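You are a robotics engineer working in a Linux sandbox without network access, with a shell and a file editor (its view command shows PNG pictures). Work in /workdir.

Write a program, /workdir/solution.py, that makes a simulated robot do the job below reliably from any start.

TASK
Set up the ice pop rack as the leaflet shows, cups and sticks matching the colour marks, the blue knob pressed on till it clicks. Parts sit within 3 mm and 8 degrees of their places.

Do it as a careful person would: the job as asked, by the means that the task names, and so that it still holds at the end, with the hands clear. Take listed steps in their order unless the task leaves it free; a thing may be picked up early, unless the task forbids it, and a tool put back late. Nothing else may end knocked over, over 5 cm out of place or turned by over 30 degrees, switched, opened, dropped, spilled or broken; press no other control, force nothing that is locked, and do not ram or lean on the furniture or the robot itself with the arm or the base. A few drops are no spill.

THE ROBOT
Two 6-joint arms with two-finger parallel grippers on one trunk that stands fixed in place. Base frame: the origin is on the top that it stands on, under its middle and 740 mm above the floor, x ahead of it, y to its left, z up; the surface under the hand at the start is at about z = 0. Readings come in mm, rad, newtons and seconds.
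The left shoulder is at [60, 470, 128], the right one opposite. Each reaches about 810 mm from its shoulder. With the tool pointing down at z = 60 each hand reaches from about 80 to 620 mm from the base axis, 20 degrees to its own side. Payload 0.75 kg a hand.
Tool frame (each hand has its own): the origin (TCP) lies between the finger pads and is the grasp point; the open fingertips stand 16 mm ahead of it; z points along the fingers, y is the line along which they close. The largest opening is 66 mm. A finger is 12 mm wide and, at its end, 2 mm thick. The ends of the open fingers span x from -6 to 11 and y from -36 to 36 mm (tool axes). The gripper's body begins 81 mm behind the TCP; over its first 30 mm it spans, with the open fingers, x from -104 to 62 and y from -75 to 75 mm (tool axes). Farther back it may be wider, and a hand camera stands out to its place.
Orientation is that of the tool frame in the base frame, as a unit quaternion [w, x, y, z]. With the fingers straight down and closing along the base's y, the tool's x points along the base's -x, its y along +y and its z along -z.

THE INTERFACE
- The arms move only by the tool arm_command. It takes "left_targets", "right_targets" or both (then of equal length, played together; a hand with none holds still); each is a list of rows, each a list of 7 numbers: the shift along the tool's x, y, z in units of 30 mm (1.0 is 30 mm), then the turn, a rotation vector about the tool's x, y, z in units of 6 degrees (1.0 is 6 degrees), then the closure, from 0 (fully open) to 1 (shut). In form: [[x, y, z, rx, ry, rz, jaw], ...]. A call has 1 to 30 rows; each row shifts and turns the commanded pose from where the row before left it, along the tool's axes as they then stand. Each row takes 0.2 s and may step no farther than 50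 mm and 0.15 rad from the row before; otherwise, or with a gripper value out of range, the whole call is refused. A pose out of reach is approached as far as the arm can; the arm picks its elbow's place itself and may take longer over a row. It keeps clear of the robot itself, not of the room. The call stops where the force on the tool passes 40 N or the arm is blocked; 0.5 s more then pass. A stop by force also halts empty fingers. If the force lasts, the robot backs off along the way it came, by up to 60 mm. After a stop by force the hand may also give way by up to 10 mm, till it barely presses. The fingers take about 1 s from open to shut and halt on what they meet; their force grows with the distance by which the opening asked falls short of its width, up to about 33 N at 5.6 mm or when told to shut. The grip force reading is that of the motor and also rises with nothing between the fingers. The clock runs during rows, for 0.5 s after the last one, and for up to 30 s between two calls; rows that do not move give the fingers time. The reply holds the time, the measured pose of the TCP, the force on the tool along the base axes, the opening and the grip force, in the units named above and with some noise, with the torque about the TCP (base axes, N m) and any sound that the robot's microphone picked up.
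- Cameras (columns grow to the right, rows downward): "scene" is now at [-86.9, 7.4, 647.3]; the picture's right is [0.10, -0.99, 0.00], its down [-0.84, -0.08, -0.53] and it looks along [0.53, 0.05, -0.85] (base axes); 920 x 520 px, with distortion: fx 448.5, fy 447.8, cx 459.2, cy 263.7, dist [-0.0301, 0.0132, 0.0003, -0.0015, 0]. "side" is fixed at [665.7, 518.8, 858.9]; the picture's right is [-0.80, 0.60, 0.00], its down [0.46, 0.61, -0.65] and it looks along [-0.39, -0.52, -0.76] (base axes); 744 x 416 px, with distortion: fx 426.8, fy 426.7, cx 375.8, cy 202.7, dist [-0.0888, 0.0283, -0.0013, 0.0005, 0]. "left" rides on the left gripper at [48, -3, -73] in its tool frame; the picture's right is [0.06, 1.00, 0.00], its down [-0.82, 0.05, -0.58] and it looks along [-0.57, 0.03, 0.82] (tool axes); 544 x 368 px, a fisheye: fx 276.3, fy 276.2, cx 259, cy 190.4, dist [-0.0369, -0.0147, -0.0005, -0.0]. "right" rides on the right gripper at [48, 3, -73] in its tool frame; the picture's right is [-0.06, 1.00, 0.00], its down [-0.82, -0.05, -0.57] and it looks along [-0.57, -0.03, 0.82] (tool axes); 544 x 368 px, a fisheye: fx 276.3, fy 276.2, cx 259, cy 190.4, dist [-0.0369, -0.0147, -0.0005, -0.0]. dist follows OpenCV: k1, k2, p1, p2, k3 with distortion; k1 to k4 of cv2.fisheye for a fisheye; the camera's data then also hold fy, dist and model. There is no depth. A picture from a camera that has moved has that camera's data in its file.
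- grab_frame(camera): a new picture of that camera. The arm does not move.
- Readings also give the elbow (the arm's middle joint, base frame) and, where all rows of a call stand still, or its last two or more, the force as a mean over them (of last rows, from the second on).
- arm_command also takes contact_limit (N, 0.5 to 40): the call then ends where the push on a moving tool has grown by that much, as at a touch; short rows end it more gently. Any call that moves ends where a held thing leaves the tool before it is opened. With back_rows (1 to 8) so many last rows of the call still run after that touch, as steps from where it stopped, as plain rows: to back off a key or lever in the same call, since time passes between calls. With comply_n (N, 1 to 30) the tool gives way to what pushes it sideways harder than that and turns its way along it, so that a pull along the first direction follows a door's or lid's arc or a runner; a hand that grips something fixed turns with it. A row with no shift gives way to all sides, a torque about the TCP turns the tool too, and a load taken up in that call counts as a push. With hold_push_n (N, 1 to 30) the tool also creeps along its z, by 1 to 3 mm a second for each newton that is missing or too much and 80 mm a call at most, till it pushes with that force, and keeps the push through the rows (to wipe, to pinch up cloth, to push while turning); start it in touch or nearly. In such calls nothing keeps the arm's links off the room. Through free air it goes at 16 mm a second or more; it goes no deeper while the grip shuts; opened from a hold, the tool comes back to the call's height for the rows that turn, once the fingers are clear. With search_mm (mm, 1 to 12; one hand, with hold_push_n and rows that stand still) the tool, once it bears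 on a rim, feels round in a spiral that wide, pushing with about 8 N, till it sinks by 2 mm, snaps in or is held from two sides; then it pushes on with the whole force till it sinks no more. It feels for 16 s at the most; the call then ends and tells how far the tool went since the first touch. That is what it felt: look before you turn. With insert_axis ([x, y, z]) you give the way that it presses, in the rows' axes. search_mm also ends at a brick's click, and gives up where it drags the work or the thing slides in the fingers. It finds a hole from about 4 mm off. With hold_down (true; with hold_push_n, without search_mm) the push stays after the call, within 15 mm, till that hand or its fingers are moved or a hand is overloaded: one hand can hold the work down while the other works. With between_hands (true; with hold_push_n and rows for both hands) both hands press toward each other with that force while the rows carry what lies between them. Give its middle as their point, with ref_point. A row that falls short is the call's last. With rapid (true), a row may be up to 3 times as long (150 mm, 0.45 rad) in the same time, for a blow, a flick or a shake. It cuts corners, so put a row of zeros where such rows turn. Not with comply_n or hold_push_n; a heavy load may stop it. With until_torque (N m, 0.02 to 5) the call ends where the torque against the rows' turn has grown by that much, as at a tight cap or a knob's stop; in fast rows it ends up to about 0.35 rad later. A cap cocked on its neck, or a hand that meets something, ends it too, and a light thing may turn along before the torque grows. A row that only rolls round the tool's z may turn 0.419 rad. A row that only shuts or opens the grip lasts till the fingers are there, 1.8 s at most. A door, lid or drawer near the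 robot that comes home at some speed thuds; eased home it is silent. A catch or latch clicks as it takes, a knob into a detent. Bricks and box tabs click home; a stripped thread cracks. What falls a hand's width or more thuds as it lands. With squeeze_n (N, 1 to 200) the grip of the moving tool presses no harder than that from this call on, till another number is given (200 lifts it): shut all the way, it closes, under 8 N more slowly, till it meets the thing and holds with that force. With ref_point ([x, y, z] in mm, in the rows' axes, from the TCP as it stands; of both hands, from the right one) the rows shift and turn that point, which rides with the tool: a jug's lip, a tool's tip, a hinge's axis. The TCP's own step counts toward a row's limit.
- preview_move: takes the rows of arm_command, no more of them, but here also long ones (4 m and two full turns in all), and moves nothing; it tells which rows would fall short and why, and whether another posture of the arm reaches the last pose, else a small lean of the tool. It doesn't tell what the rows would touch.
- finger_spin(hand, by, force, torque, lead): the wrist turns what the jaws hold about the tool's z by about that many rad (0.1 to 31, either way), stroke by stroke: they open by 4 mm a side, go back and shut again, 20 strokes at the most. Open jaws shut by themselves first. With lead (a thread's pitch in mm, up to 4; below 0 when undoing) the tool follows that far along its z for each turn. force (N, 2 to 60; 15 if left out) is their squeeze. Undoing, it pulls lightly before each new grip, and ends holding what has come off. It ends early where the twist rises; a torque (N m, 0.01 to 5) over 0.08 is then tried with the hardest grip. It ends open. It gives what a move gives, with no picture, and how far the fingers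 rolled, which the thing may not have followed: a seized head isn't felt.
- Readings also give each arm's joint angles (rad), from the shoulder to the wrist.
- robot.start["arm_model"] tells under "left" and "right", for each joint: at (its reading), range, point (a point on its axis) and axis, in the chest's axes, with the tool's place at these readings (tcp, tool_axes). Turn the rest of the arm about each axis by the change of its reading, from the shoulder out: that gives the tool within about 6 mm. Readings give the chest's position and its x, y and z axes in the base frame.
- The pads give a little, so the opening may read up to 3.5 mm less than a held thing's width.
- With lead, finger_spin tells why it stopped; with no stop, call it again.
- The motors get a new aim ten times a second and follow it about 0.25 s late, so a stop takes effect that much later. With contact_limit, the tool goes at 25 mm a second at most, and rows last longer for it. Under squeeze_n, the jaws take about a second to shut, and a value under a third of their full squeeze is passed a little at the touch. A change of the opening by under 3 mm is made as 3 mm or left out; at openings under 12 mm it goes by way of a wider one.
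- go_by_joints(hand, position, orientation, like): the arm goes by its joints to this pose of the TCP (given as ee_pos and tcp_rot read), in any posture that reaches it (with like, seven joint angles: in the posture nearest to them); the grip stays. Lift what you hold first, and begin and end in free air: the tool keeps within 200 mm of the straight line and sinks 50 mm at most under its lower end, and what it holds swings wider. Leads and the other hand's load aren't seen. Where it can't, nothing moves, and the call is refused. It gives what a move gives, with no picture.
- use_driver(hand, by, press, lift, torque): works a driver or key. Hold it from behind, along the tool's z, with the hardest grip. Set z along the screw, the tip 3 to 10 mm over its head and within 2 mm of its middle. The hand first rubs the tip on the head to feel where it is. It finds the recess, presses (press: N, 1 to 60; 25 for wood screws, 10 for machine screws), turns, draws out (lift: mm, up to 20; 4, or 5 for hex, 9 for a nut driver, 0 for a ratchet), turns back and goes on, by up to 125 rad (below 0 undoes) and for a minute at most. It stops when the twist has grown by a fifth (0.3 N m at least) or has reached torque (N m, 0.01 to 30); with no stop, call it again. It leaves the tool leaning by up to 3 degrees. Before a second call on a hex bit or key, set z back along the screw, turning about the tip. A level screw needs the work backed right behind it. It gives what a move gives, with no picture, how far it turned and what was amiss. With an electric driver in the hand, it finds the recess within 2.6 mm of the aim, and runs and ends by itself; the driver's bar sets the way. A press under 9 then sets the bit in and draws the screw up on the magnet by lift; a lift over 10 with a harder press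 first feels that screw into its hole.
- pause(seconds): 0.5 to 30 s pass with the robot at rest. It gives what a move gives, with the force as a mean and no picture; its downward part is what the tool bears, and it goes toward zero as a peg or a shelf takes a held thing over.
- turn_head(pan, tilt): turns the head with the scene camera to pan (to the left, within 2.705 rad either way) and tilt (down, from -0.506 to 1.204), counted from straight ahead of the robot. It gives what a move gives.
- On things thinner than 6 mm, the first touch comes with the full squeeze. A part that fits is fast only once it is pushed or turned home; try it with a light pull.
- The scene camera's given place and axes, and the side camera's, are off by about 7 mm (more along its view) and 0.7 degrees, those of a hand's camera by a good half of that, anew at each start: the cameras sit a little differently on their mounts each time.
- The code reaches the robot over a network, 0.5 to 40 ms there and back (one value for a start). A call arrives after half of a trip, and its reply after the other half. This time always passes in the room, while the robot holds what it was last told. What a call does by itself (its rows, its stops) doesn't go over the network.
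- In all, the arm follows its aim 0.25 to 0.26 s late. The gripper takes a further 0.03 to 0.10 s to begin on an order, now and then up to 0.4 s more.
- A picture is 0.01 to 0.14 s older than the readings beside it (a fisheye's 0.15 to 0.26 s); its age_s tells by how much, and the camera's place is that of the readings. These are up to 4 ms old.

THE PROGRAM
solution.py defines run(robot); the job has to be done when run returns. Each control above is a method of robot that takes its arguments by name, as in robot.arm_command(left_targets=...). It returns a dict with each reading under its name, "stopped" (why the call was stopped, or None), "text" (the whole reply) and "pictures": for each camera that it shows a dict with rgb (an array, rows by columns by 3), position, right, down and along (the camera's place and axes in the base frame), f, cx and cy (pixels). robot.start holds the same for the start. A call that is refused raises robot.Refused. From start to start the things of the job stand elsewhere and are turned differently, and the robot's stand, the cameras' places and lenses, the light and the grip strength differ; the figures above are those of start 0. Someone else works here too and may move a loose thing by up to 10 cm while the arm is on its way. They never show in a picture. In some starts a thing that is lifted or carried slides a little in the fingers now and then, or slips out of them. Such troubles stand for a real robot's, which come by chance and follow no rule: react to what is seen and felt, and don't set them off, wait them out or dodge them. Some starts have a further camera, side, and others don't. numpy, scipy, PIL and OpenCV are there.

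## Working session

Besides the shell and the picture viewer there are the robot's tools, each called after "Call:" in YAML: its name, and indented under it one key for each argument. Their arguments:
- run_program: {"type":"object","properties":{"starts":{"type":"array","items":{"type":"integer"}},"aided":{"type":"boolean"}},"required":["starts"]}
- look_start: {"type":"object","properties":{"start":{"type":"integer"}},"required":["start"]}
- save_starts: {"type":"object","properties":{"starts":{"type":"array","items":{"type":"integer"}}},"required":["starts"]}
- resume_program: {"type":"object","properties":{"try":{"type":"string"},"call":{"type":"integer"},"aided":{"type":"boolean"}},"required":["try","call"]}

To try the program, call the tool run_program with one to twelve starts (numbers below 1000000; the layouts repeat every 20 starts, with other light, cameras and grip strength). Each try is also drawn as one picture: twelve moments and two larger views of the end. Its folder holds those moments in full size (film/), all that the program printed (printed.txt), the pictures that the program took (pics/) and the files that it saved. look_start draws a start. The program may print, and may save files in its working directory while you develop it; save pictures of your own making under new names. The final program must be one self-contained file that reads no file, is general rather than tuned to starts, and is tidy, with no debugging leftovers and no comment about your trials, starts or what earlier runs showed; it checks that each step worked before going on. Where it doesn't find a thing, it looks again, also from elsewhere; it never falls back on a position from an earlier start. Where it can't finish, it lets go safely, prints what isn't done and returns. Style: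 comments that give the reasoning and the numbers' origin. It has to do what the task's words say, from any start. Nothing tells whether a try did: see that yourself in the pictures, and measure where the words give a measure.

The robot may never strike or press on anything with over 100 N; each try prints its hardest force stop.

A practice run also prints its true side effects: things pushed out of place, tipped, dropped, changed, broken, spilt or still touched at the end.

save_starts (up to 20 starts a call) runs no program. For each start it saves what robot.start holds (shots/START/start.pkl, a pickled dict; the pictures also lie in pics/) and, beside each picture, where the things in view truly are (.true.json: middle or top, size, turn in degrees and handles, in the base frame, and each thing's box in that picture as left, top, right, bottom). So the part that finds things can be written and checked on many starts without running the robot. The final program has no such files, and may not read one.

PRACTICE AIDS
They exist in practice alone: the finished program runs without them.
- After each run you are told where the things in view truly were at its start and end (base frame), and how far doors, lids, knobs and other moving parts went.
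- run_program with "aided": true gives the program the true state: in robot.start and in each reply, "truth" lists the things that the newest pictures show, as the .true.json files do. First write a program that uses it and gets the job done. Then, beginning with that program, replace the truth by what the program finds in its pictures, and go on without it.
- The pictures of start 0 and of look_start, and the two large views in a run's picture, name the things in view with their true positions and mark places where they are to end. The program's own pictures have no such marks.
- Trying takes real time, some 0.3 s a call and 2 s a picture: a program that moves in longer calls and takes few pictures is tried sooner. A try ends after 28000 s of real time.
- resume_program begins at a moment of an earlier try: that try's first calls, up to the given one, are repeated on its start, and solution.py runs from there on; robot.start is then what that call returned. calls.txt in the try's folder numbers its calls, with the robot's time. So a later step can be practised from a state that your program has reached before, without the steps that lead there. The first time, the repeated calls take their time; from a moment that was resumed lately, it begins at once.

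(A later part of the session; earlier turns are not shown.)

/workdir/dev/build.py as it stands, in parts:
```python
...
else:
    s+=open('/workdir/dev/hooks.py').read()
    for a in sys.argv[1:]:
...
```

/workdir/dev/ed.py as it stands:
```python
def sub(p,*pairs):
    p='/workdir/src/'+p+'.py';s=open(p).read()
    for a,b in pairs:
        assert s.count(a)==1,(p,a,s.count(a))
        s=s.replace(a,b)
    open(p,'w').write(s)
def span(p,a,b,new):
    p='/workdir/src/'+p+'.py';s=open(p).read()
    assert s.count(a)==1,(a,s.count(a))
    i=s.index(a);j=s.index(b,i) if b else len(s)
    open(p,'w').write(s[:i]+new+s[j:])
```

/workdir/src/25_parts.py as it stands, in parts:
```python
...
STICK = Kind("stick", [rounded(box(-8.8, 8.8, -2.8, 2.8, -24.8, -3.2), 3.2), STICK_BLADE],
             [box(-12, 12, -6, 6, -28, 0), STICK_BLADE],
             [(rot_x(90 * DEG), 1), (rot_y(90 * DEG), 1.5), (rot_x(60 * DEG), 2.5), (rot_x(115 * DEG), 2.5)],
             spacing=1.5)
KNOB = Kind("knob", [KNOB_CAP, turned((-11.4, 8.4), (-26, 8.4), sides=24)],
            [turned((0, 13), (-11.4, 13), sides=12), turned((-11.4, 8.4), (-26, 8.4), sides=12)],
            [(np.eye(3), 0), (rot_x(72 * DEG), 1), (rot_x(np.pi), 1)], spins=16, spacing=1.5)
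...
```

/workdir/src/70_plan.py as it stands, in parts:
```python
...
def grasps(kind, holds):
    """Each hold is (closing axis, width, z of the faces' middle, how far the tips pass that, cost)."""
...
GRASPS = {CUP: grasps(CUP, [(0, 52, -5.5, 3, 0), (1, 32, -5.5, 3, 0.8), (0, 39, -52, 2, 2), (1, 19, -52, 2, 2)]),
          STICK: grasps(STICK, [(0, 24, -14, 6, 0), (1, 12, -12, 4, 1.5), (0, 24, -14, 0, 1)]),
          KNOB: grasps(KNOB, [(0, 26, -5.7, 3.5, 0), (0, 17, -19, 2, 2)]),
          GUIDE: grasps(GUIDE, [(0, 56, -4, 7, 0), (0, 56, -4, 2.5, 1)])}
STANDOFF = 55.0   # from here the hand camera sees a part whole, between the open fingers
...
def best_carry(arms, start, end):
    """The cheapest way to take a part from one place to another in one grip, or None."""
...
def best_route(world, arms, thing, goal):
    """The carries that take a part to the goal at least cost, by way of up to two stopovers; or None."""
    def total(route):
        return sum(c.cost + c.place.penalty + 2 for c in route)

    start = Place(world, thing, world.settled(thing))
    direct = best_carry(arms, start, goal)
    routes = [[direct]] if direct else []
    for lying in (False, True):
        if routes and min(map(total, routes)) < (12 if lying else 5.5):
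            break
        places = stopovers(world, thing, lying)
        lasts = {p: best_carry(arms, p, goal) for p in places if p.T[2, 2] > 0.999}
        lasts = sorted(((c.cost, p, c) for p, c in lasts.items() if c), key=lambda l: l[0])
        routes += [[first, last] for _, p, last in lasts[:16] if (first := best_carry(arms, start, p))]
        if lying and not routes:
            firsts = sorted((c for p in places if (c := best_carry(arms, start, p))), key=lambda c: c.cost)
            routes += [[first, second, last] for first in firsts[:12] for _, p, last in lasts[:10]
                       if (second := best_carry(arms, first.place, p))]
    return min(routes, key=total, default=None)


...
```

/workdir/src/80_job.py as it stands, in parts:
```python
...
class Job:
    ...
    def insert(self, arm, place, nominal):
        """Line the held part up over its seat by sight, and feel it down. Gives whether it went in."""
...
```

View /tmp/a.png

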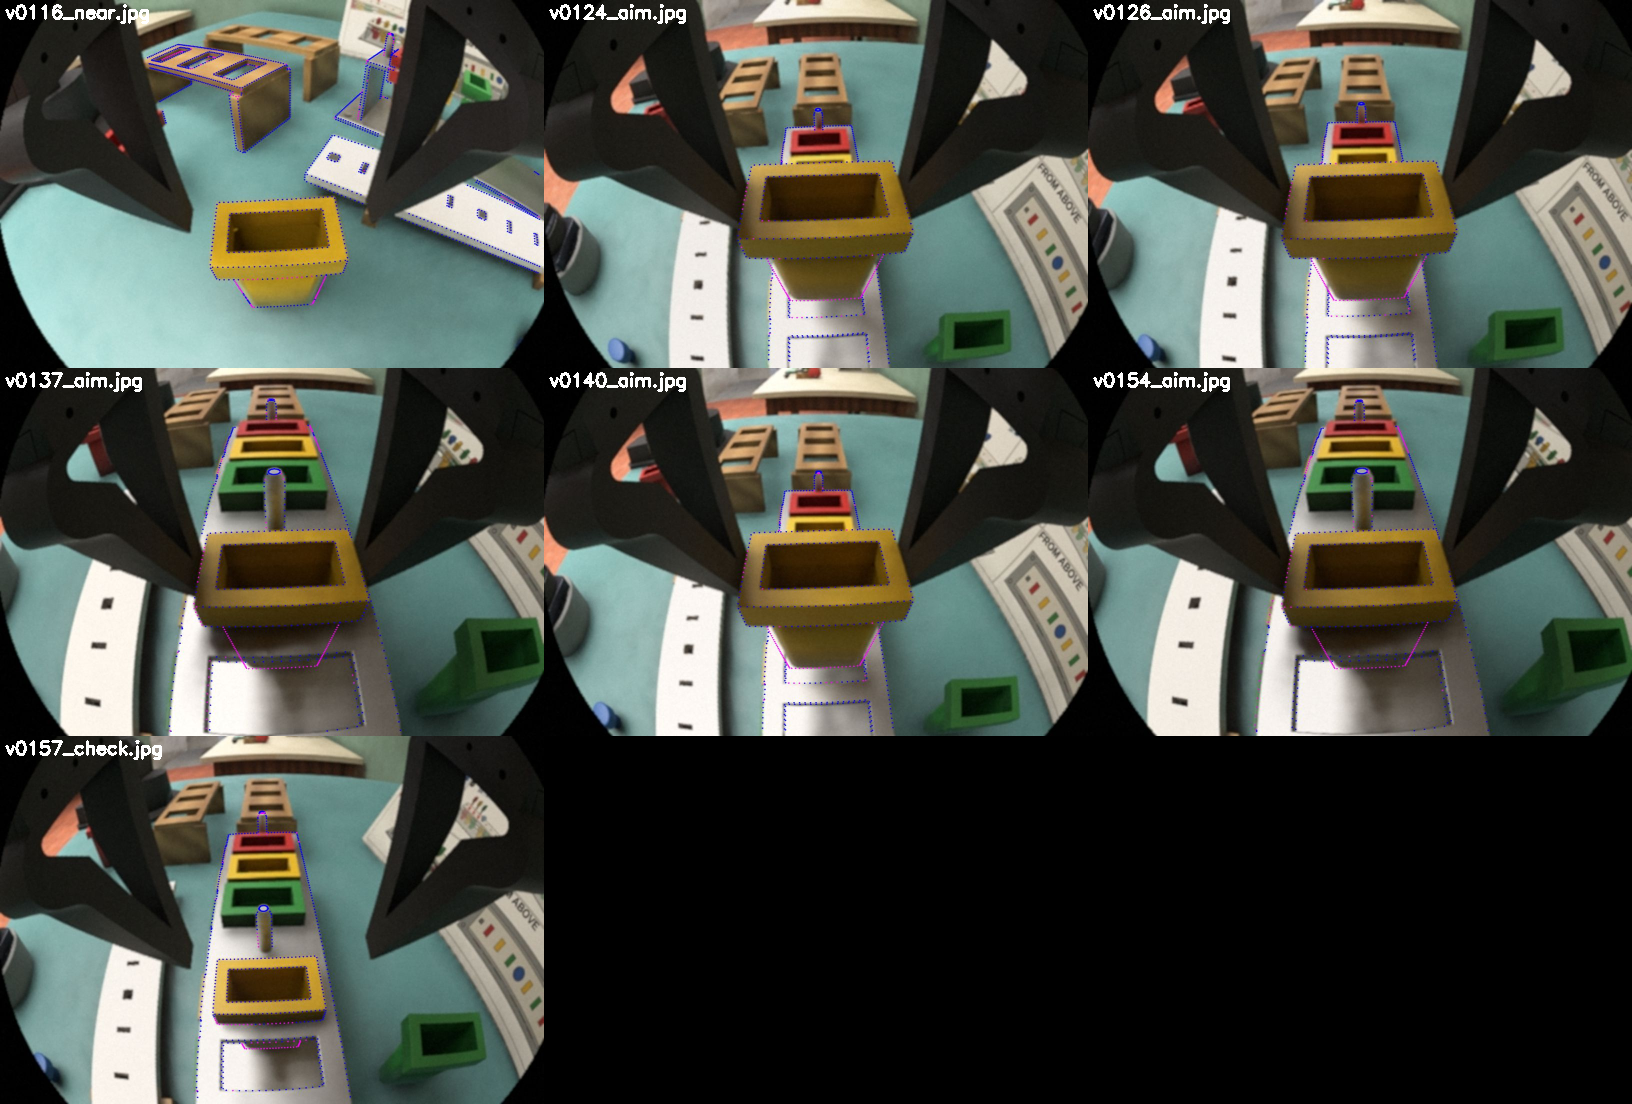

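```bash
cd /workdir/dev; cat > /tmp/e.py <<'E'
import sys;sys.path.insert(0,'/workdir/dev')
from ed import *
sub('70_plan',
('''          STICK: grasps(STICK, [(0, 24, -14, 6, 0), (1, 12, -12, 4, 1.5), (0, 24, -14, 0, 1)]),
          KNOB: grasps(KNOB, [(0, 26, -5.7, 3.5, 0), (0, 17, -19, 2, 2)]),
''','''          STICK: grasps(STICK, [(0, 24, -14, 6, 0), (0, 24, -14, 3, 0.5), (0, 24, -14, 0, 1.5), (1, 12, -12, 4, 1.5),
                                (0, 10.8, -45, 3, 3), (0, 10.8, -70, 3, 3.5)]),
          KNOB: grasps(KNOB, [(0, 26, -5.7, 6, 0), (0, 26, -5.7, 2, 1), (0, 17, -19, 2, 2)]),
'''),
("lasts = {p: best_carry(arms, p, goal) for p in places if p.T[2, 2] > 0.999}","lasts = {p: best_carry(arms, p, goal) for p in places}"))
E
python /tmp/e.py; (python t_drop.py stick 2 1 > /tmp/d1 &  python t_drop.py stick 2 15 > /tmp/d2; wait); cat /tmp/d1 /tmp/d2
```

```text
1 108 [455. -94.] tilt 90 head -70 room 15 8s NONE
1 108 [ 444. -266.] tilt 90 head 15 room 10 8s NONE
1 70 [ 471. -105.] tilt 90 head 160 room 5 7s r10.8@-90->90 > l24@50->guide(14)
1 70 [482. -11.] tilt 90 head -74 room 43 7s r24@70->90 > l24@50->guide(12)
1 32 [ 314. -320.] tilt 90 head -115 room 7 8s NONE
1 32 [313. -45.] tilt 90 head 175 room 1 11s r24@50->guide(10)
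1 -32 [ 308. -332.] tilt 90 head -117 room 19 11s NONE
1 -32 [ 309. -336.] tilt 90 head 60 room 23 11s NONE
1 -70 [ 446. -288.] tilt 90 head -48 room 21 10s NONE
1 -70 [ 408. -255.] tilt 90 head 172 room 15 10s NONE
1 -108 [ 307. -333.] tilt 90 head -50 room 44 7s r24@50->guide(11)
1 -108 [ 274. -346.] tilt 90 head 13 room 22 6s NONE
15 108 [450. -28.] tilt 90 head -72 room 9 8s NONE
15 108 [489. -93.] tilt 90 head -112 room 25 8s r10.8@-80->90 > l24@50->guide(15)
15 70 [510. -59.] tilt 90 head -71 room 49 7s r24@80->90 > r24@50->guide(13)
15 70 [ 401. -155.] tilt 90 head -21 room 16 7s r24@90->90 > r24@50->guide(10)
15 32 [335. -87.] tilt 90 head -172 room 1 0s r24@50->guide(10)
15 32 [ 301. -153.] tilt 90 head -9 room 3 8s r10.8@-110->90 > r24@50->guide(15)
15 -32 [ 279. -154.] tilt 90 head 24 room 8 9s r10.8@-110->90 > r24@50->guide(15)
15 -32 [ 348. -232.] tilt 90 head -6 room 34 11s r24@80->90 > r24@50->guide(10)
15 -70 [ 549. -247.] tilt 90 head 180 room 44 8s r10.8@90->90 > r24@50->guide(14)
15 -70 [ 559. -167.] tilt 90 head -82 room 10 8s NONE
15 -108 [ 320. -147.] tilt 90 head 175 room 16 7s NONE
15 -108 [ 371. -265.] tilt 90 head -20 room 44 8s r24@90->90 > r24@50->guide(10)
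```

```bash
cd /workdir; ls; wc -l src/*
```

```text
dev
pics
runs
shots
solution.py
src
start0
    13 src/00_head.py
    78 src/10_geometry.py
   124 src/20_shapes.py
    91 src/25_parts.py
   105 src/27_body.py
   145 src/30_view.py
   181 src/40_fit.py
   278 src/50_world.py
   208 src/60_arm.py
   228 src/70_plan.py
   531 src/80_job.py
  1982 total
```

```bash
cd /workdir; cat src/00_head* src/10_geometry* src/20_shapes* 
```

```text
"""Set up the ice pop rack."""
import collections
import contextlib
import functools
import itertools

import cv2
import numpy as np
from numpy.linalg import norm
from scipy.optimize import least_squares
from scipy.spatial import ConvexHull
from scipy.spatial.transform import Rotation

# ---------------------------------------------------------------- geometry
# Poses are 4 x 4 matrices, lengths mm, angles rad.

DEG = np.pi / 180
UP = np.array([0.0, 0.0, 1.0])


def rot_x(a):
    c, s = np.cos(a), np.sin(a)
    return np.array([[1, 0, 0], [0, c, -s], [0, s, c]])


def rot_y(a):
    c, s = np.cos(a), np.sin(a)
    return np.array([[c, 0, s], [0, 1, 0], [-s, 0, c]])


def rot_z(a):
    c, s = np.cos(a), np.sin(a)
    return np.array([[c, -s, 0], [s, c, 0], [0, 0, 1]])


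def pose(p=(0, 0, 0), R=None):
    T = np.eye(4)
    T[:3, 3] = p
    if R is not None:
        T[:3, :3] = R
    return T


def inv(T):
    return pose(-T[:3, :3].T @ T[:3, 3], T[:3, :3].T)


def apply(T, points):
    return np.asarray(points, float) @ T[:3, :3].T + T[:3, 3]


def shifted(T, by):
    return pose(T[:3, 3] + by, T[:3, :3])


def nudge(d):
    """The pose of a shift d[:3] with a rotation vector d[3:]."""
    return pose(d[:3], cv2.Rodrigues(np.array(d[3:6], float))[0])


def as_nudge(T):
    return np.r_[T[:3, 3], Rotation.from_matrix(T[:3, :3]).as_rotvec()]


def gap(A, B):
    """Distance and angle between two poses."""
    d = as_nudge(inv(A) @ B)
    return norm(d[:3]), norm(d[3:])


def between(A, B, share):
    return A @ nudge(share * as_nudge(inv(A) @ B))


def unit(v):
    v = np.asarray(v, float)
    return v / np.maximum(norm(v, axis=-1, keepdims=True), 1e-12)


def wrap(a, period=2 * np.pi):
    return (a + period / 2) % period - period / 2


def heading(v):
    return np.arctan2(v[1], v[0])


def tilt(T):
    return np.arccos(np.clip(T[2, 2], -1, 1))


# ---------------------------------------------------------------- shapes

def box(x0, x1, y0, y1, z0, z1):
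    return np.array(list(itertools.product((x0, x1), (y0, y1), (z0, z1))), float)


def taper(*levels):
    """Corners of stacked centred rectangles, each given as (z, size along x, size along y)."""
    return np.array([[i * a / 2, j * b / 2, z] for z, a, b in levels for i in (-1, 1) for j in (-1, 1)], float)


def turned(*levels, at=(0, 0), sides=32):
    """Corners of a turned body, each level given as (z, radius)."""
    a = np.arange(sides) * 2 * np.pi / sides
    return np.vstack([np.c_[at[0] + r * np.cos(a), at[1] + r * np.sin(a), np.full(sides, z)] for z, r in levels])


def rounded(corners, radius):
    """Corners of the convex body that reaches `radius` beyond the given one on all sides."""
    ball = turned(*[(radius * np.sin(a), radius * np.cos(a)) for a in np.arange(-90, 91, 30) * DEG], sides=12)
    points = (corners[:, None] + ball).reshape(-1, 3).round(6)
    return points[ConvexHull(points).vertices]


def pierced_plate(width, length, z0, z1, holes):
    """Boxes that make up a plate with a row of holes, each given as (y, size along x, size along y)."""
    boxes, y0 = [], -length / 2
    for y, a, b in sorted(holes):
        boxes += [box(-width / 2, width / 2, y0, y - b / 2, z0, z1),
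                  box(-width / 2, -a / 2, y - b / 2, y + b / 2, z0, z1),
                  box(a / 2, width / 2, y - b / 2, y + b / 2, z0, z1)]
        y0 = y + b / 2
    return boxes + [box(-width / 2, width / 2, y0, length / 2, z0, z1)]


class Shape:
    """A union of convex pieces, with points along its edges to be matched with pictures."""

    def __init__(self, pieces, spacing=4.0):
        self.pieces = pieces
        self.corners = np.vstack(pieces)
        hulls = [ConvexHull(p) for p in pieces]
        planes = [np.unique(h.equations.round(5), axis=0) for h in hulls]
        self.planes = np.vstack(planes)
        self.first = np.cumsum([0] + [len(p) for p in planes[:-1]])
        self.middle = (self.corners.min(0) + self.corners.max(0)) / 2
        self.half = self.corners.max(0) - self.middle
        self.radius = norm(self.corners - self.middle, axis=1).max()
        rows = []
        for k, hull in enumerate(hulls):
            for f, neighbours in enumerate(hull.neighbors):
                for opposite, g in enumerate(neighbours):
                    n1, n2 = hull.equations[f, :3], hull.equations[g, :3]
                    if f < g and n1 @ n2 < 0.9999:
                        a, b = hull.points[np.delete(hull.simplices[f], opposite)]
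                        count = max(1, round(norm(b - a) / spacing))
                        rows += [np.r_[a + (b - a) * (i + 0.5) / count, (b - a) / count, n1, n2, k]
                                 for i in range(count)]
        rows = np.array(rows)
        # An edge that touches another piece is only a seam of the model.
        others = self.piece_distances(rows[:, :3])
        others[np.arange(len(rows)), rows[:, 12].astype(int)] = np.inf
        self.piece_probes = [np.vstack([p, rows[rows[:, 12] == k][::3, :3]]) for k, p in enumerate(pieces)]
        self.rows = rows
        self.keep(others.min(1) > 0.02)
        self.probes = np.vstack([self.corners, self.points])

    def keep(self, chosen):
        self.rows = self.rows[chosen]
        self.points, self.steps, self.face1, self.face2 = (self.rows[:, i:i + 3] for i in (0, 3, 6, 9))
        self.sharp = (self.face1 * self.face2).sum(1) < 0.5
        self.outward = self.face1 + self.face2

    def piece_distances(self, points):
        return np.maximum.reduceat(points @ self.planes[:, :3].T + self.planes[:, 3], self.first, axis=1)

    def distance(self, points):
        """A lower bound of each point's distance from the shape; negative inside."""
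        return self.piece_distances(points).min(1)

    def ray_entry(self, eye, rays):
        """For each ray and piece, the multiple of the ray at which it enters; inf for a miss."""
        slope = rays @ self.planes[:, :3].T
        slope[np.abs(slope) < 1e-9] = 1e-9
        t = -(self.planes[:, :3] @ eye + self.planes[:, 3]) / slope
        enter = np.maximum.reduceat(np.where(slope < 0, t, 0), self.first, axis=1)
        leave = np.minimum.reduceat(np.where(slope > 0, t, np.inf), self.first, axis=1)
        return np.where(enter < leave, enter, np.inf)

    def hides(self, eye, points):
        rays = points - eye
        return self.ray_entry(eye, rays).min(1) < 1 - 0.6 / norm(rays, axis=1)

    def edges_seen_from(self, eye):
        """Indices of the edge points that show from there, and which of them lie on an outline."""
        front1 = ((eye - self.points) * self.face1).sum(1) > 0
        front2 = ((eye - self.points) * self.face2).sum(1) > 0
        outline = front1 != front2
        index = np.flatnonzero(outline | (self.sharp & front1))
        index = index[~self.hides(eye, self.points[index] + 0.05 * self.outward[index])]
        return index, outline[index]


def lowest(bodies):
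    return min(apply(T, shape.corners)[:, 2].min() for shape, T in bodies)


def clearance(bodies, others, enough=30.0):
    """The least distance between two lists of (shape, pose), up to `enough`; negative where they overlap.
    Convex pieces can only meet where an edge of one meets the other, so points along the edges tell."""
    least = enough
    middles = np.array([B[:3, :3] @ b.middle + B[:3, 3] for b, B in others]).reshape(-1, 3)
    radii = np.array([b.radius for b, _ in others])
    for a, A in bodies:
        for k in np.flatnonzero(norm(middles - apply(A, a.middle), axis=1) < radii + a.radius + least):
            b, B = others[k]
            for one, two, T in ((a, b, inv(B) @ A), (b, a, inv(A) @ B)):
                points = apply(T, one.probes)
                points = points[(np.abs(points - two.middle) < two.half + max(least, 0)).all(1)]
                if len(points):
                    least = min(least, two.distance(points).min())
    return least
```

```bash
cd /workdir; cat src/25_parts* src/27_body* src/30_view*
```

```text
# ---------------------------------------------------------------- the things of the job
# All sizes were measured in close pictures. A thing's frame lies in the middle of its top, with z up,
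# x across the rack (away from the robot) and y along it.

SLOTS = (108, 70, 32, -32, -70, -108)   # y of the rack's and the guide's slots, from the robot's left
DECK = 74.0                             # height of the rack's deck


class Kind:
    """A kind of thing. `shape` has the edges that pictures show, `hull` is the plainer body used for outlines
    and clearances. `lies` lists the ways it can come to rest as (turn from upright, how unlikely that is);
    `spins` is the number of turns about z that leave it the same."""

    def __init__(self, name, pieces, hull=None, lies=((np.eye(3), 0),), spins=2, spacing=3.0):
        self.name, self.lies, self.spins = name, lies, spins
        self.shape = Shape(pieces, spacing)
        self.hull = Shape(hull or pieces, 2 * spacing)

    def alike(self, T):
        """All the poses in which the thing looks as it does in T."""
        return [T @ pose(R=rot_z(2 * np.pi * i / self.spins)) for i in range(self.spins)]

    def nearest(self, T, other):
        """T spun about its own z so as to match the other pose best."""
        turn = heading(T[:3, :3].T @ other[:3, 0])
        return T @ pose(R=rot_z(turn if self.spins > 2 else turn - wrap(turn, 2 * np.pi / self.spins)))

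    def resting(self, R, xy, level=0.0):
        """The pose turned by R with the middle over xy and the lowest point on that level."""
        T = pose(R=R)
        return shifted(T, np.r_[xy - apply(T, self.hull.middle)[:2], level - apply(T, self.hull.corners)[:, 2].min()])


def rack_pieces(sides):
    return (pierced_plate(68.2, 291.6, -4.2, 0, [(y, 45.9, 26) for y in SLOTS])
            + [box(-44.2, 44.2, -169.1, 169.1, -DECK, 3 - DECK)]
            + [box(-33.4, 33.4, s * 142, s * 145.8, 3 - DECK, -4.2) for s in (-1, 1)]
            + [turned((0, 4), (top - 5, 4), (top, 2.2), at=(0, y), sides=sides)
               for y, top in ((0, 32), (134, 27.6), (-134, 27.6))]
            + [box(-34.7, -34.1, y - 14, y + 14, -14.2, 0) for y in SLOTS])


def rest_pieces(length, height, holes):
    return (pierced_plate(64.5, length, -6, 0, holes)
            + [box(-37.5, 37.5, s * length / 2, s * (length / 2 - 10), -height, -6) for s in (-1, 1)])


CUP_BODY = taper((-12, 43, 23.5), (-74, 37, 17))
STICK_BLADE = taper((-28, 10.8, 3.3), (-79, 10.8, 3.3), (-84, 4.7, 1.5))
KNOB_CAP = turned((0, 10.8), (-0.6, 12.3), (-2.2, 13), (-9.2, 13), (-10.8, 12.3), (-11.4, 10.8), sides=24)
# A lying cup rests on its flange and foot at 83 degrees, a lying knob on its cap and stem at 72.
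CUP = Kind("cup", pierced_plate(52, 32, -12, 0, [(0, 39.5, 19)]) + [CUP_BODY],
           [box(-26, 26, -16, 16, -12, 0), CUP_BODY],
           [(np.eye(3), 0), (rot_x(83 * DEG), 1), (rot_y(83 * DEG), 1), (rot_x(np.pi), 2),
            (rot_x(25 * DEG), 2), (rot_y(25 * DEG), 2)], spacing=2.0)
STICK = Kind("stick", [rounded(box(-8.8, 8.8, -2.8, 2.8, -24.8, -3.2), 3.2), STICK_BLADE],
             [box(-12, 12, -6, 6, -28, 0), STICK_BLADE],
             [(rot_x(90 * DEG), 1), (rot_y(90 * DEG), 1.5), (rot_x(60 * DEG), 2.5), (rot_x(115 * DEG), 2.5)],
             spacing=1.5)
KNOB = Kind("knob", [KNOB_CAP, turned((-11.4, 8.4), (-26, 8.4), sides=24)],
            [turned((0, 13), (-11.4, 13), sides=12), turned((-11.4, 8.4), (-26, 8.4), sides=12)],
            [(np.eye(3), 0), (rot_x(72 * DEG), 1), (rot_x(np.pi), 1)], spins=16, spacing=1.5)
GUIDE = Kind("guide", pierced_plate(56, 292, -8, 0, [(y, 12.3, 4.4) for y in SLOTS] + [(y, 9, 9) for y in (-134, 0, 134)]),
             [box(-28, 28, -146, 146, -8, 0)])
# On the rack the guide's sides can't be told from the deck's, white on white, so it is known by the rims of its holes.
GUIDE_HOLES = Shape(GUIDE.shape.pieces, 1.5)
GUIDE_HOLES.keep((np.abs(GUIDE_HOLES.points[:, 0]) < 10) & (GUIDE_HOLES.points[:, 2] > -0.1))
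GUIDE_HOLES.outward[:, 2] = 0
RACK = Kind("rack", rack_pieces(32), rack_pieces(8), spins=1)
MARK = Kind("mark", [box(-35, -34.1, -14, 14, -14.2, 0)])
CUP_REST = Kind("cup rest", rest_pieces(188, 66, [(y, 47, 27) for y in (-62, 0, 62)]))
STICK_REST = Kind("stick rest", rest_pieces(168, 62, [(y, 12.3, 4.4) for y in (-52, 0, 52)]), rest_pieces(168, 62, []))
BATTENS = Kind("battens", [box(-12, 12, -83, 83, -14, 0)] + [box(-36, 36, s * 83, s * 95, -14, 0) for s in (-1, 1)])
# The leaflet is an A3 board that leans back by 30 degrees on a prop; its frame lies in the middle of its foot.
BOARD = [(x + d, y, z) for x, z in ((0, 0), (148, 257)) for y in (-210, 210) for d in (0, 0.5)]
LEAFLET = Kind("leaflet", [np.array(BOARD)], [np.array(BOARD + [(200, -210, 0), (200, 210, 0)])], spins=1, spacing=8.0)

# The places that take a part upright: {holder: [(part, y, height of the part's top over the holder's)]}.
SOCKETS = {RACK: [(CUP, y, 12) for y in SLOTS] + [(GUIDE, 0, 20)],
           GUIDE: [(STICK, y, 28) for y in SLOTS] + [(KNOB, 0, 26)],
           CUP_REST: [(CUP, y, 12) for y in (-62, 0, 62)],
           STICK_REST: [(STICK, y, 28) for y in (-52, 0, 52)]}
# How a part goes in: from what height over its seat; how well it is lined up first, along and about the base axes;
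# and the play at its foot across and along the rack.
Entry = collections.namedtuple("Entry", "height tolerance play")
ENTRIES = {CUP: Entry(62, (1.2, 1.2, 3, 0.02, 0.02, 0.02), (4.4, 4.5)),
           GUIDE: Entry(20, (0.7, 0.7, 2, 0.012, 0.03, 0.005), (2.3, 2.3)),
           KNOB: Entry(12, (0.7, 0.7, 2, 0.03, 0.03, 0.2), (2.1, 2.1)),
           STICK: Entry(56, (1, 0.4, 3, 0.03, 0.03, 0.03), (3.8, 1.4))}


# ---------------------------------------------------------------- the robot's body
# An arm is worked with six angles: waist, shoulder, elbow, forearm roll, wrist pitch and wrist roll.
# Its lengths and limits are those of robot.start["arm_model"]; the outer sizes were measured in pictures.

SIDES = {"left": 1, "right": -1}
UPPER_ARM, FOREARM, HAND = np.array([60.0, 0.0, 300.0]), 300.0, 199.7
LOWEST = np.array([-2.9, -1.7, 0.3, -2.6, 0.25, -3.0])   # a little inside the stops, and off the straight
HIGHEST = np.array([2.9, 1.17, 2.95, 2.6, 2.15, 3.0])    # elbow and wrist, where the arm loses a direction
WIDEST = 66.0
PAD = np.array([3.9, 0.0, 15.4])                         # the middle of the fingertips in the tool's frame


def shoulder(hand):
    return np.array([60.0, 470.0 * SIDES[hand], 128.0])


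def links(hand, q):
    """Poses of the waist, the upper arm, the forearm and the tool."""
    waist = pose(shoulder(hand), rot_z(q[0]))
    upper = waist @ pose(R=rot_y(q[1]))
    fore = upper @ pose(UPPER_ARM, rot_y(q[2]) @ rot_z(q[3]))
    return waist, upper, fore, fore @ pose((0, 0, FOREARM), rot_y(q[4]) @ rot_z(q[5])) @ pose((0, 0, HAND))


def tool_at(hand, q):
    return links(hand, q)[3]


def joints_for(hand, T):
    """The elbow-up angles that put the tool at T; out of reach, the elbow comes out straight."""
    wrist = T[:3, 3] - HAND * T[:3, 2] - shoulder(hand)
    length, bend = norm(UPPER_ARM), np.arctan2(UPPER_ARM[0], UPPER_ARM[2])
    elbow = np.arccos(np.clip((wrist @ wrist - length ** 2 - FOREARM ** 2) / (2 * length * FOREARM), -1, 1))
    lean = np.arctan2(norm(wrist[:2]), wrist[2]) - np.arctan2(FOREARM * np.sin(elbow), length + FOREARM * np.cos(elbow))
    M = (rot_z(heading(wrist)) @ rot_y(lean + elbow)).T @ T[:3, :3]
    return np.array([heading(wrist), lean - bend, elbow + bend,
                     np.arctan2(M[1, 2], M[0, 2]), np.arccos(np.clip(M[2, 2], -1, 1)), np.arctan2(M[2, 1], -M[2, 0])])


def joints_read(hand, reading):
    turn = Rotation.from_quat(np.roll(reading[hand + "_tcp_rot"], -1))
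    return joints_for(hand, pose(reading[hand + "_ee_pos"], turn.as_matrix()))


def swung(hand, q, by):
    """The angles that lift the tool by about so much with the shoulder alone."""
    return q - [0, by / max(norm((tool_at(hand, q)[:3, 3] - shoulder(hand))[:2]), 250), 0, 0, 0, 0]


def leeway(q):
    """The angle left to the nearest joint limit."""
    return min((q - LOWEST).min(), (HIGHEST - q).min())


def finger(side, opening=0.0, pad=0.0):
    """A finger in the tool's frame. The fingers toe in: their tips meet first."""
    levels = ((15.4 + pad, (-1.1 - pad, 8.9 + pad), (-pad, 1.4 + pad)),
              (-40.0, (-21.2 - pad, 19.5 + pad), (5.5 - pad, 26.7 + pad)))
    return np.array([(x, side * (y + opening / 2), z) for z, xs, ys in levels for x in xs for y in ys])


def finger_root(side, opening):
    levels = ((-38, (-22, 21), (4.5, 28)), (-50, (-27, 33), (5, 33)), (-72, (-30, 35), (7, 40)))
    return np.array([(x, side * (y + opening / 2), z) for z, xs, ys in levels for x in xs for y in ys])


@functools.cache
def fingers(opening, pad=0.0):
    return Shape([finger(s, opening, pad) for s in (-1, 1)] + [finger_root(s, opening) for s in (-1, 1)], 5)


def finger_blade(side):
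    """A shut finger with only those edges that the real one has."""
    shape = Shape([finger(side)], 3)
    shape.keep(shape.points[:, 2] > -38)
    return shape


FINGER_BLADES = {s: finger_blade(s) for s in (-1, 1)}
# The rail, the motor and wrist, the unused camera on its bracket, and the hand camera; each 4 mm too big.
PALM = Shape([box(-36, 29, -79, 79, -115, -72), box(-42, 42, -44, 44, -235, -111),
              box(-108, -30, -26, 26, -135, -74), box(25, 66, -12, 12, -100, -62)], 12)
WAIST_BODY = Shape([box(-45, 45, -62, 62, -50, 40)], 20)
UPPER_BODY = Shape([box(-28, 28, -45, 45, 0, 270), box(-28, 90, -45, 45, 255, 335)], 20)
FOREARM_BODY = Shape([box(-30, 30, -45, 45, -25, 325)], 20)
# The arms' feet with their supply boxes, and the head's pole, which leans back.
STAND = Shape([p for y in (-470, 470) for p in (turned((0, 112), (22, 112), at=(60, y), sides=8),
                                               turned((22, 78), (85, 66), at=(60, y), sides=8),
                                               box(-170, -20, y - 60, y + 60, 0, 65))]
              + [turned((0, 54), (25, 54), (70, 40), sides=12),
                 np.vstack([box(-28, 28, -24, 24, 50, 51), box(-135, -100, -18, 18, 500, 501)])], 12)


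def camera_mount(hand):
    """The hand camera's nominal pose in the tool's frame, as the task gives it."""
    s = SIDES[hand]
    return pose([47.8, -2.85 * s, -73.3], Rotation.from_euler("xyz", [-35.05, 0, 90 - 3.45 * s], degrees=True).as_matrix())


def arm_bodies(hand, q, opening):
    """The arm as (shape, pose) pairs, from the fingers inward."""
    waist, upper, fore, tool = links(hand, q)
    return [(fingers(round(opening)), tool), (PALM, tool), (FOREARM_BODY, fore), (UPPER_BODY, upper), (WAIST_BODY, waist)]


# ---------------------------------------------------------------- pictures

# Colours as log(red / green), log(blue / green), sampled from white-balanced pictures.
# Each runs from nearly grey, where it glints, to deep in the shade.
COLOURS = {"table": [(-0.47, -0.06), (-0.7, -0.05), (-0.36, -0.15)],
           "pale": [(-0.16, -0.04), (-0.06, -0.11)],
           "wood": [(0.05, -0.33), (0.14, -0.45), (0.25, -0.52)],
           "red": [(0.2, -0.07), (0.45, -0.08), (0.7, -0.3), (0.9, -0.13), (1.6, -0.15)],
           "yellow": [(-0.12, -0.66), (0.03, -0.8), (0.1, -1.3), (0.15, -2.2)],
           "green": [(-0.48, -0.38), (-0.62, -0.48), (-0.9, -0.73), (-1.3, -1.0), (-0.5, -0.9), (-0.6, -1.4)],
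           "blue": [(-0.38, 0.26), (-0.5, 0.35), (-0.9, 0.7)]}
POP_COLOURS = ("red", "yellow", "green")


def colour_tables():
    """Each colour's share of a pixel, on a grid of the two logarithms from -2.56 to 2.56 in steps of 0.04."""
    grid = np.stack(np.meshgrid(*2 * [np.arange(-64, 64) * 0.04], indexing="ij"), -1)
    near = np.array([np.exp(-norm(grid[:, :, None] - samples, axis=-1).min(-1) / 0.05) for samples in COLOURS.values()])
    return dict(zip(COLOURS, (near / near.sum(0)).astype(np.float32)))


COLOUR_TABLES = colour_tables()


class View:
    """One picture, its lens, and the pose of its camera (x right, y down, z ahead).
    `covers` lists the robot's own bodies, which may hide things."""

    def __init__(self, picture, covers=()):
        self.picture, self.covers = picture, list(covers)
        self.rgb = np.ascontiguousarray(picture["rgb"])
        self.height, self.width = self.rgb.shape[:2]
        self.focal = np.array([picture["f"], picture.get("fy", picture["f"])], float)
        self.centre = np.array([picture["cx"], picture["cy"]], float)
        self.dist = np.array(picture.get("dist", np.zeros(5)), float)
        self.fisheye = picture.get("model") == "fisheye"
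        axes = np.column_stack([picture[k] for k in ("right", "down", "along")])
        self.T = pose(picture["position"], Rotation.from_matrix(axes).as_matrix())
        self.tone = cv2.GaussianBlur(self.rgb.astype(np.float32), (0, 0), 0.6)
        v, u = np.indices((self.height, self.width))
        # A fisheye's picture is black from 285 pixels off its centre on.
        self.clear = np.hypot(u - self.centre[0], v - self.centre[1]) < (278 if self.fisheye else np.inf)
        # The blue-green table fills much of each picture and serves as the white balance.
        r, g, b = cv2.split(self.tone + 2)
        cast = [1.15, 1, 0.92]
        for _ in range(2):
            red, blue = r / g / cast[0], b / g / cast[2]
            self.table = (red < 0.75) & (red > 0.45) & (blue > 0.85) & (blue < 1.2) & (g > 40)
            if self.table.mean() > 0.03:
                cast = [np.median((r / g)[self.table]) / 0.62, 1, np.median((b / g)[self.table]) / 0.95]
        balanced = self.tone / np.float32(cast)
        balanced[(np.minimum(r, g) > 235) & (b < 0.8 * g)] = (250, 240, 80)   # yellow that is burnt out
        logs = np.log(balanced + 6)
        self.hue = tuple(np.clip((logs[..., c] - logs[..., 1]) / 0.04 + 64.5, 0, 127).astype(np.uint8) for c in (0, 2))
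        self.paints = {}

    def robot(self):
        return grown(self.silhouette(self.covers), 1)

    def ground(self):
        """For every fourth pixel, the point at the table's level that it looks at."""
        pixels = np.stack(np.meshgrid(np.arange(1.5, self.width, 4), np.arange(1.5, self.height, 4)), -1)
        return self.on_level(pixels, 0).reshape(*pixels.shape[:2], 3)

    def paint(self, colour):
        """How much each pixel has of a colour, from 0 to 1."""
        if colour not in self.paints:
            light = np.clip(self.tone.max(2) / 35 - 1.3, 0, 1)   # the robot is grey too, but dark
            share = 1 - light if colour == "dark" else COLOUR_TABLES[colour][self.hue]
            self.paints[colour] = share * self.clear * (light if colour == "pale" else 1)
        return self.paints[colour]

    def lens(self, points):
        """Pixels of points in the camera's frame."""
        x, y, z = np.moveaxis(points, -1, 0)
        k = self.dist
        if self.fisheye:
            r = np.hypot(x, y) + 1e-9
            a = np.minimum(np.arctan2(r, z), 1.5)
            s = a * a
            scale = a * (1 + s * (k[0] + s * (k[1] + s * (k[2] + s * k[3])))) / r
            flat = [x * scale, y * scale]
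        else:
            x, y = x / np.maximum(z, 1e-3), y / np.maximum(z, 1e-3)
            s = np.minimum(x * x + y * y, 4)
            scale = 1 + s * (k[0] + s * (k[1] + s * k[4]))
            flat = [x * scale + 2 * k[2] * x * y + k[3] * (s + 2 * x * x),
                    y * scale + 2 * k[3] * x * y + k[2] * (s + 2 * y * y)]
        return np.stack(flat, -1) * self.focal + self.centre

    def pixels(self, points):
        return self.lens(apply(inv(self.T), points))

    def rays(self, pixels):
        """Unit directions in the base frame."""
        flat = (np.asarray(pixels, float).reshape(-1, 2) - self.centre) / self.focal
        k = self.dist
        if self.fisheye:
            r = a = norm(flat, axis=1) + 1e-9
            for _ in range(8):
                s = a * a
                a = r / (1 + s * (k[0] + s * (k[1] + s * (k[2] + s * k[3]))))
            own = np.c_[flat * (np.sin(a) / r)[:, None], np.cos(a)]
        else:
            own = unit(np.c_[cv2.undistortPoints(flat[:, None], np.eye(3), k)[:, 0], np.ones(len(flat))])
        return own @ self.T[:3, :3].T

    def on_level(self, pixels, z):
        rays = self.rays(pixels)
        return self.T[:3, 3] + rays * ((z - self.T[2, 3]) / np.minimum(rays[:, 2:], -1e-3))

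    def scale(self, point):
        """Pixels to a mm at a point."""
        own = apply(inv(self.T), point)
        return self.focal[0] / max(norm(own) if self.fisheye else own[2], 20)

    def silhouette(self, bodies):
        """A mask of the pixels that a list of (shape, pose) takes up."""
        mask = np.zeros((self.height, self.width), np.uint8)
        for shape, T in bodies:
            for points in shape.piece_probes:
                own = apply(inv(self.T) @ T, points)
                own = own[own[:, 2] > 0.3 * norm(own, axis=1)]
                if len(own) > 2:
                    cv2.fillConvexPoly(mask, cv2.convexHull((self.lens(own) * 4).astype(np.int32)), 1, shift=2)
        return mask

    def shows(self, pixels, margin=2):
        u, v = np.moveaxis(pixels, -1, 0)
        inside = (u > margin) & (v > margin) & (u < self.width - 1 - margin) & (v < self.height - 1 - margin)
        return inside & self.clear[v.round().astype(int) * inside, u.round().astype(int) * inside]


def grown(mask, pixels):
    return cv2.dilate(mask.astype(np.uint8), np.ones((2 * pixels + 1,) * 2, np.uint8)) > 0


def sample(image, pixels):
    """Bilinear values of an image at an (n, m, 2) array of pixels."""
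    pixels = pixels.astype(np.float32)
    return cv2.remap(image, pixels[..., 0], pixels[..., 1], cv2.INTER_LINEAR, borderMode=cv2.BORDER_REPLICATE)
```

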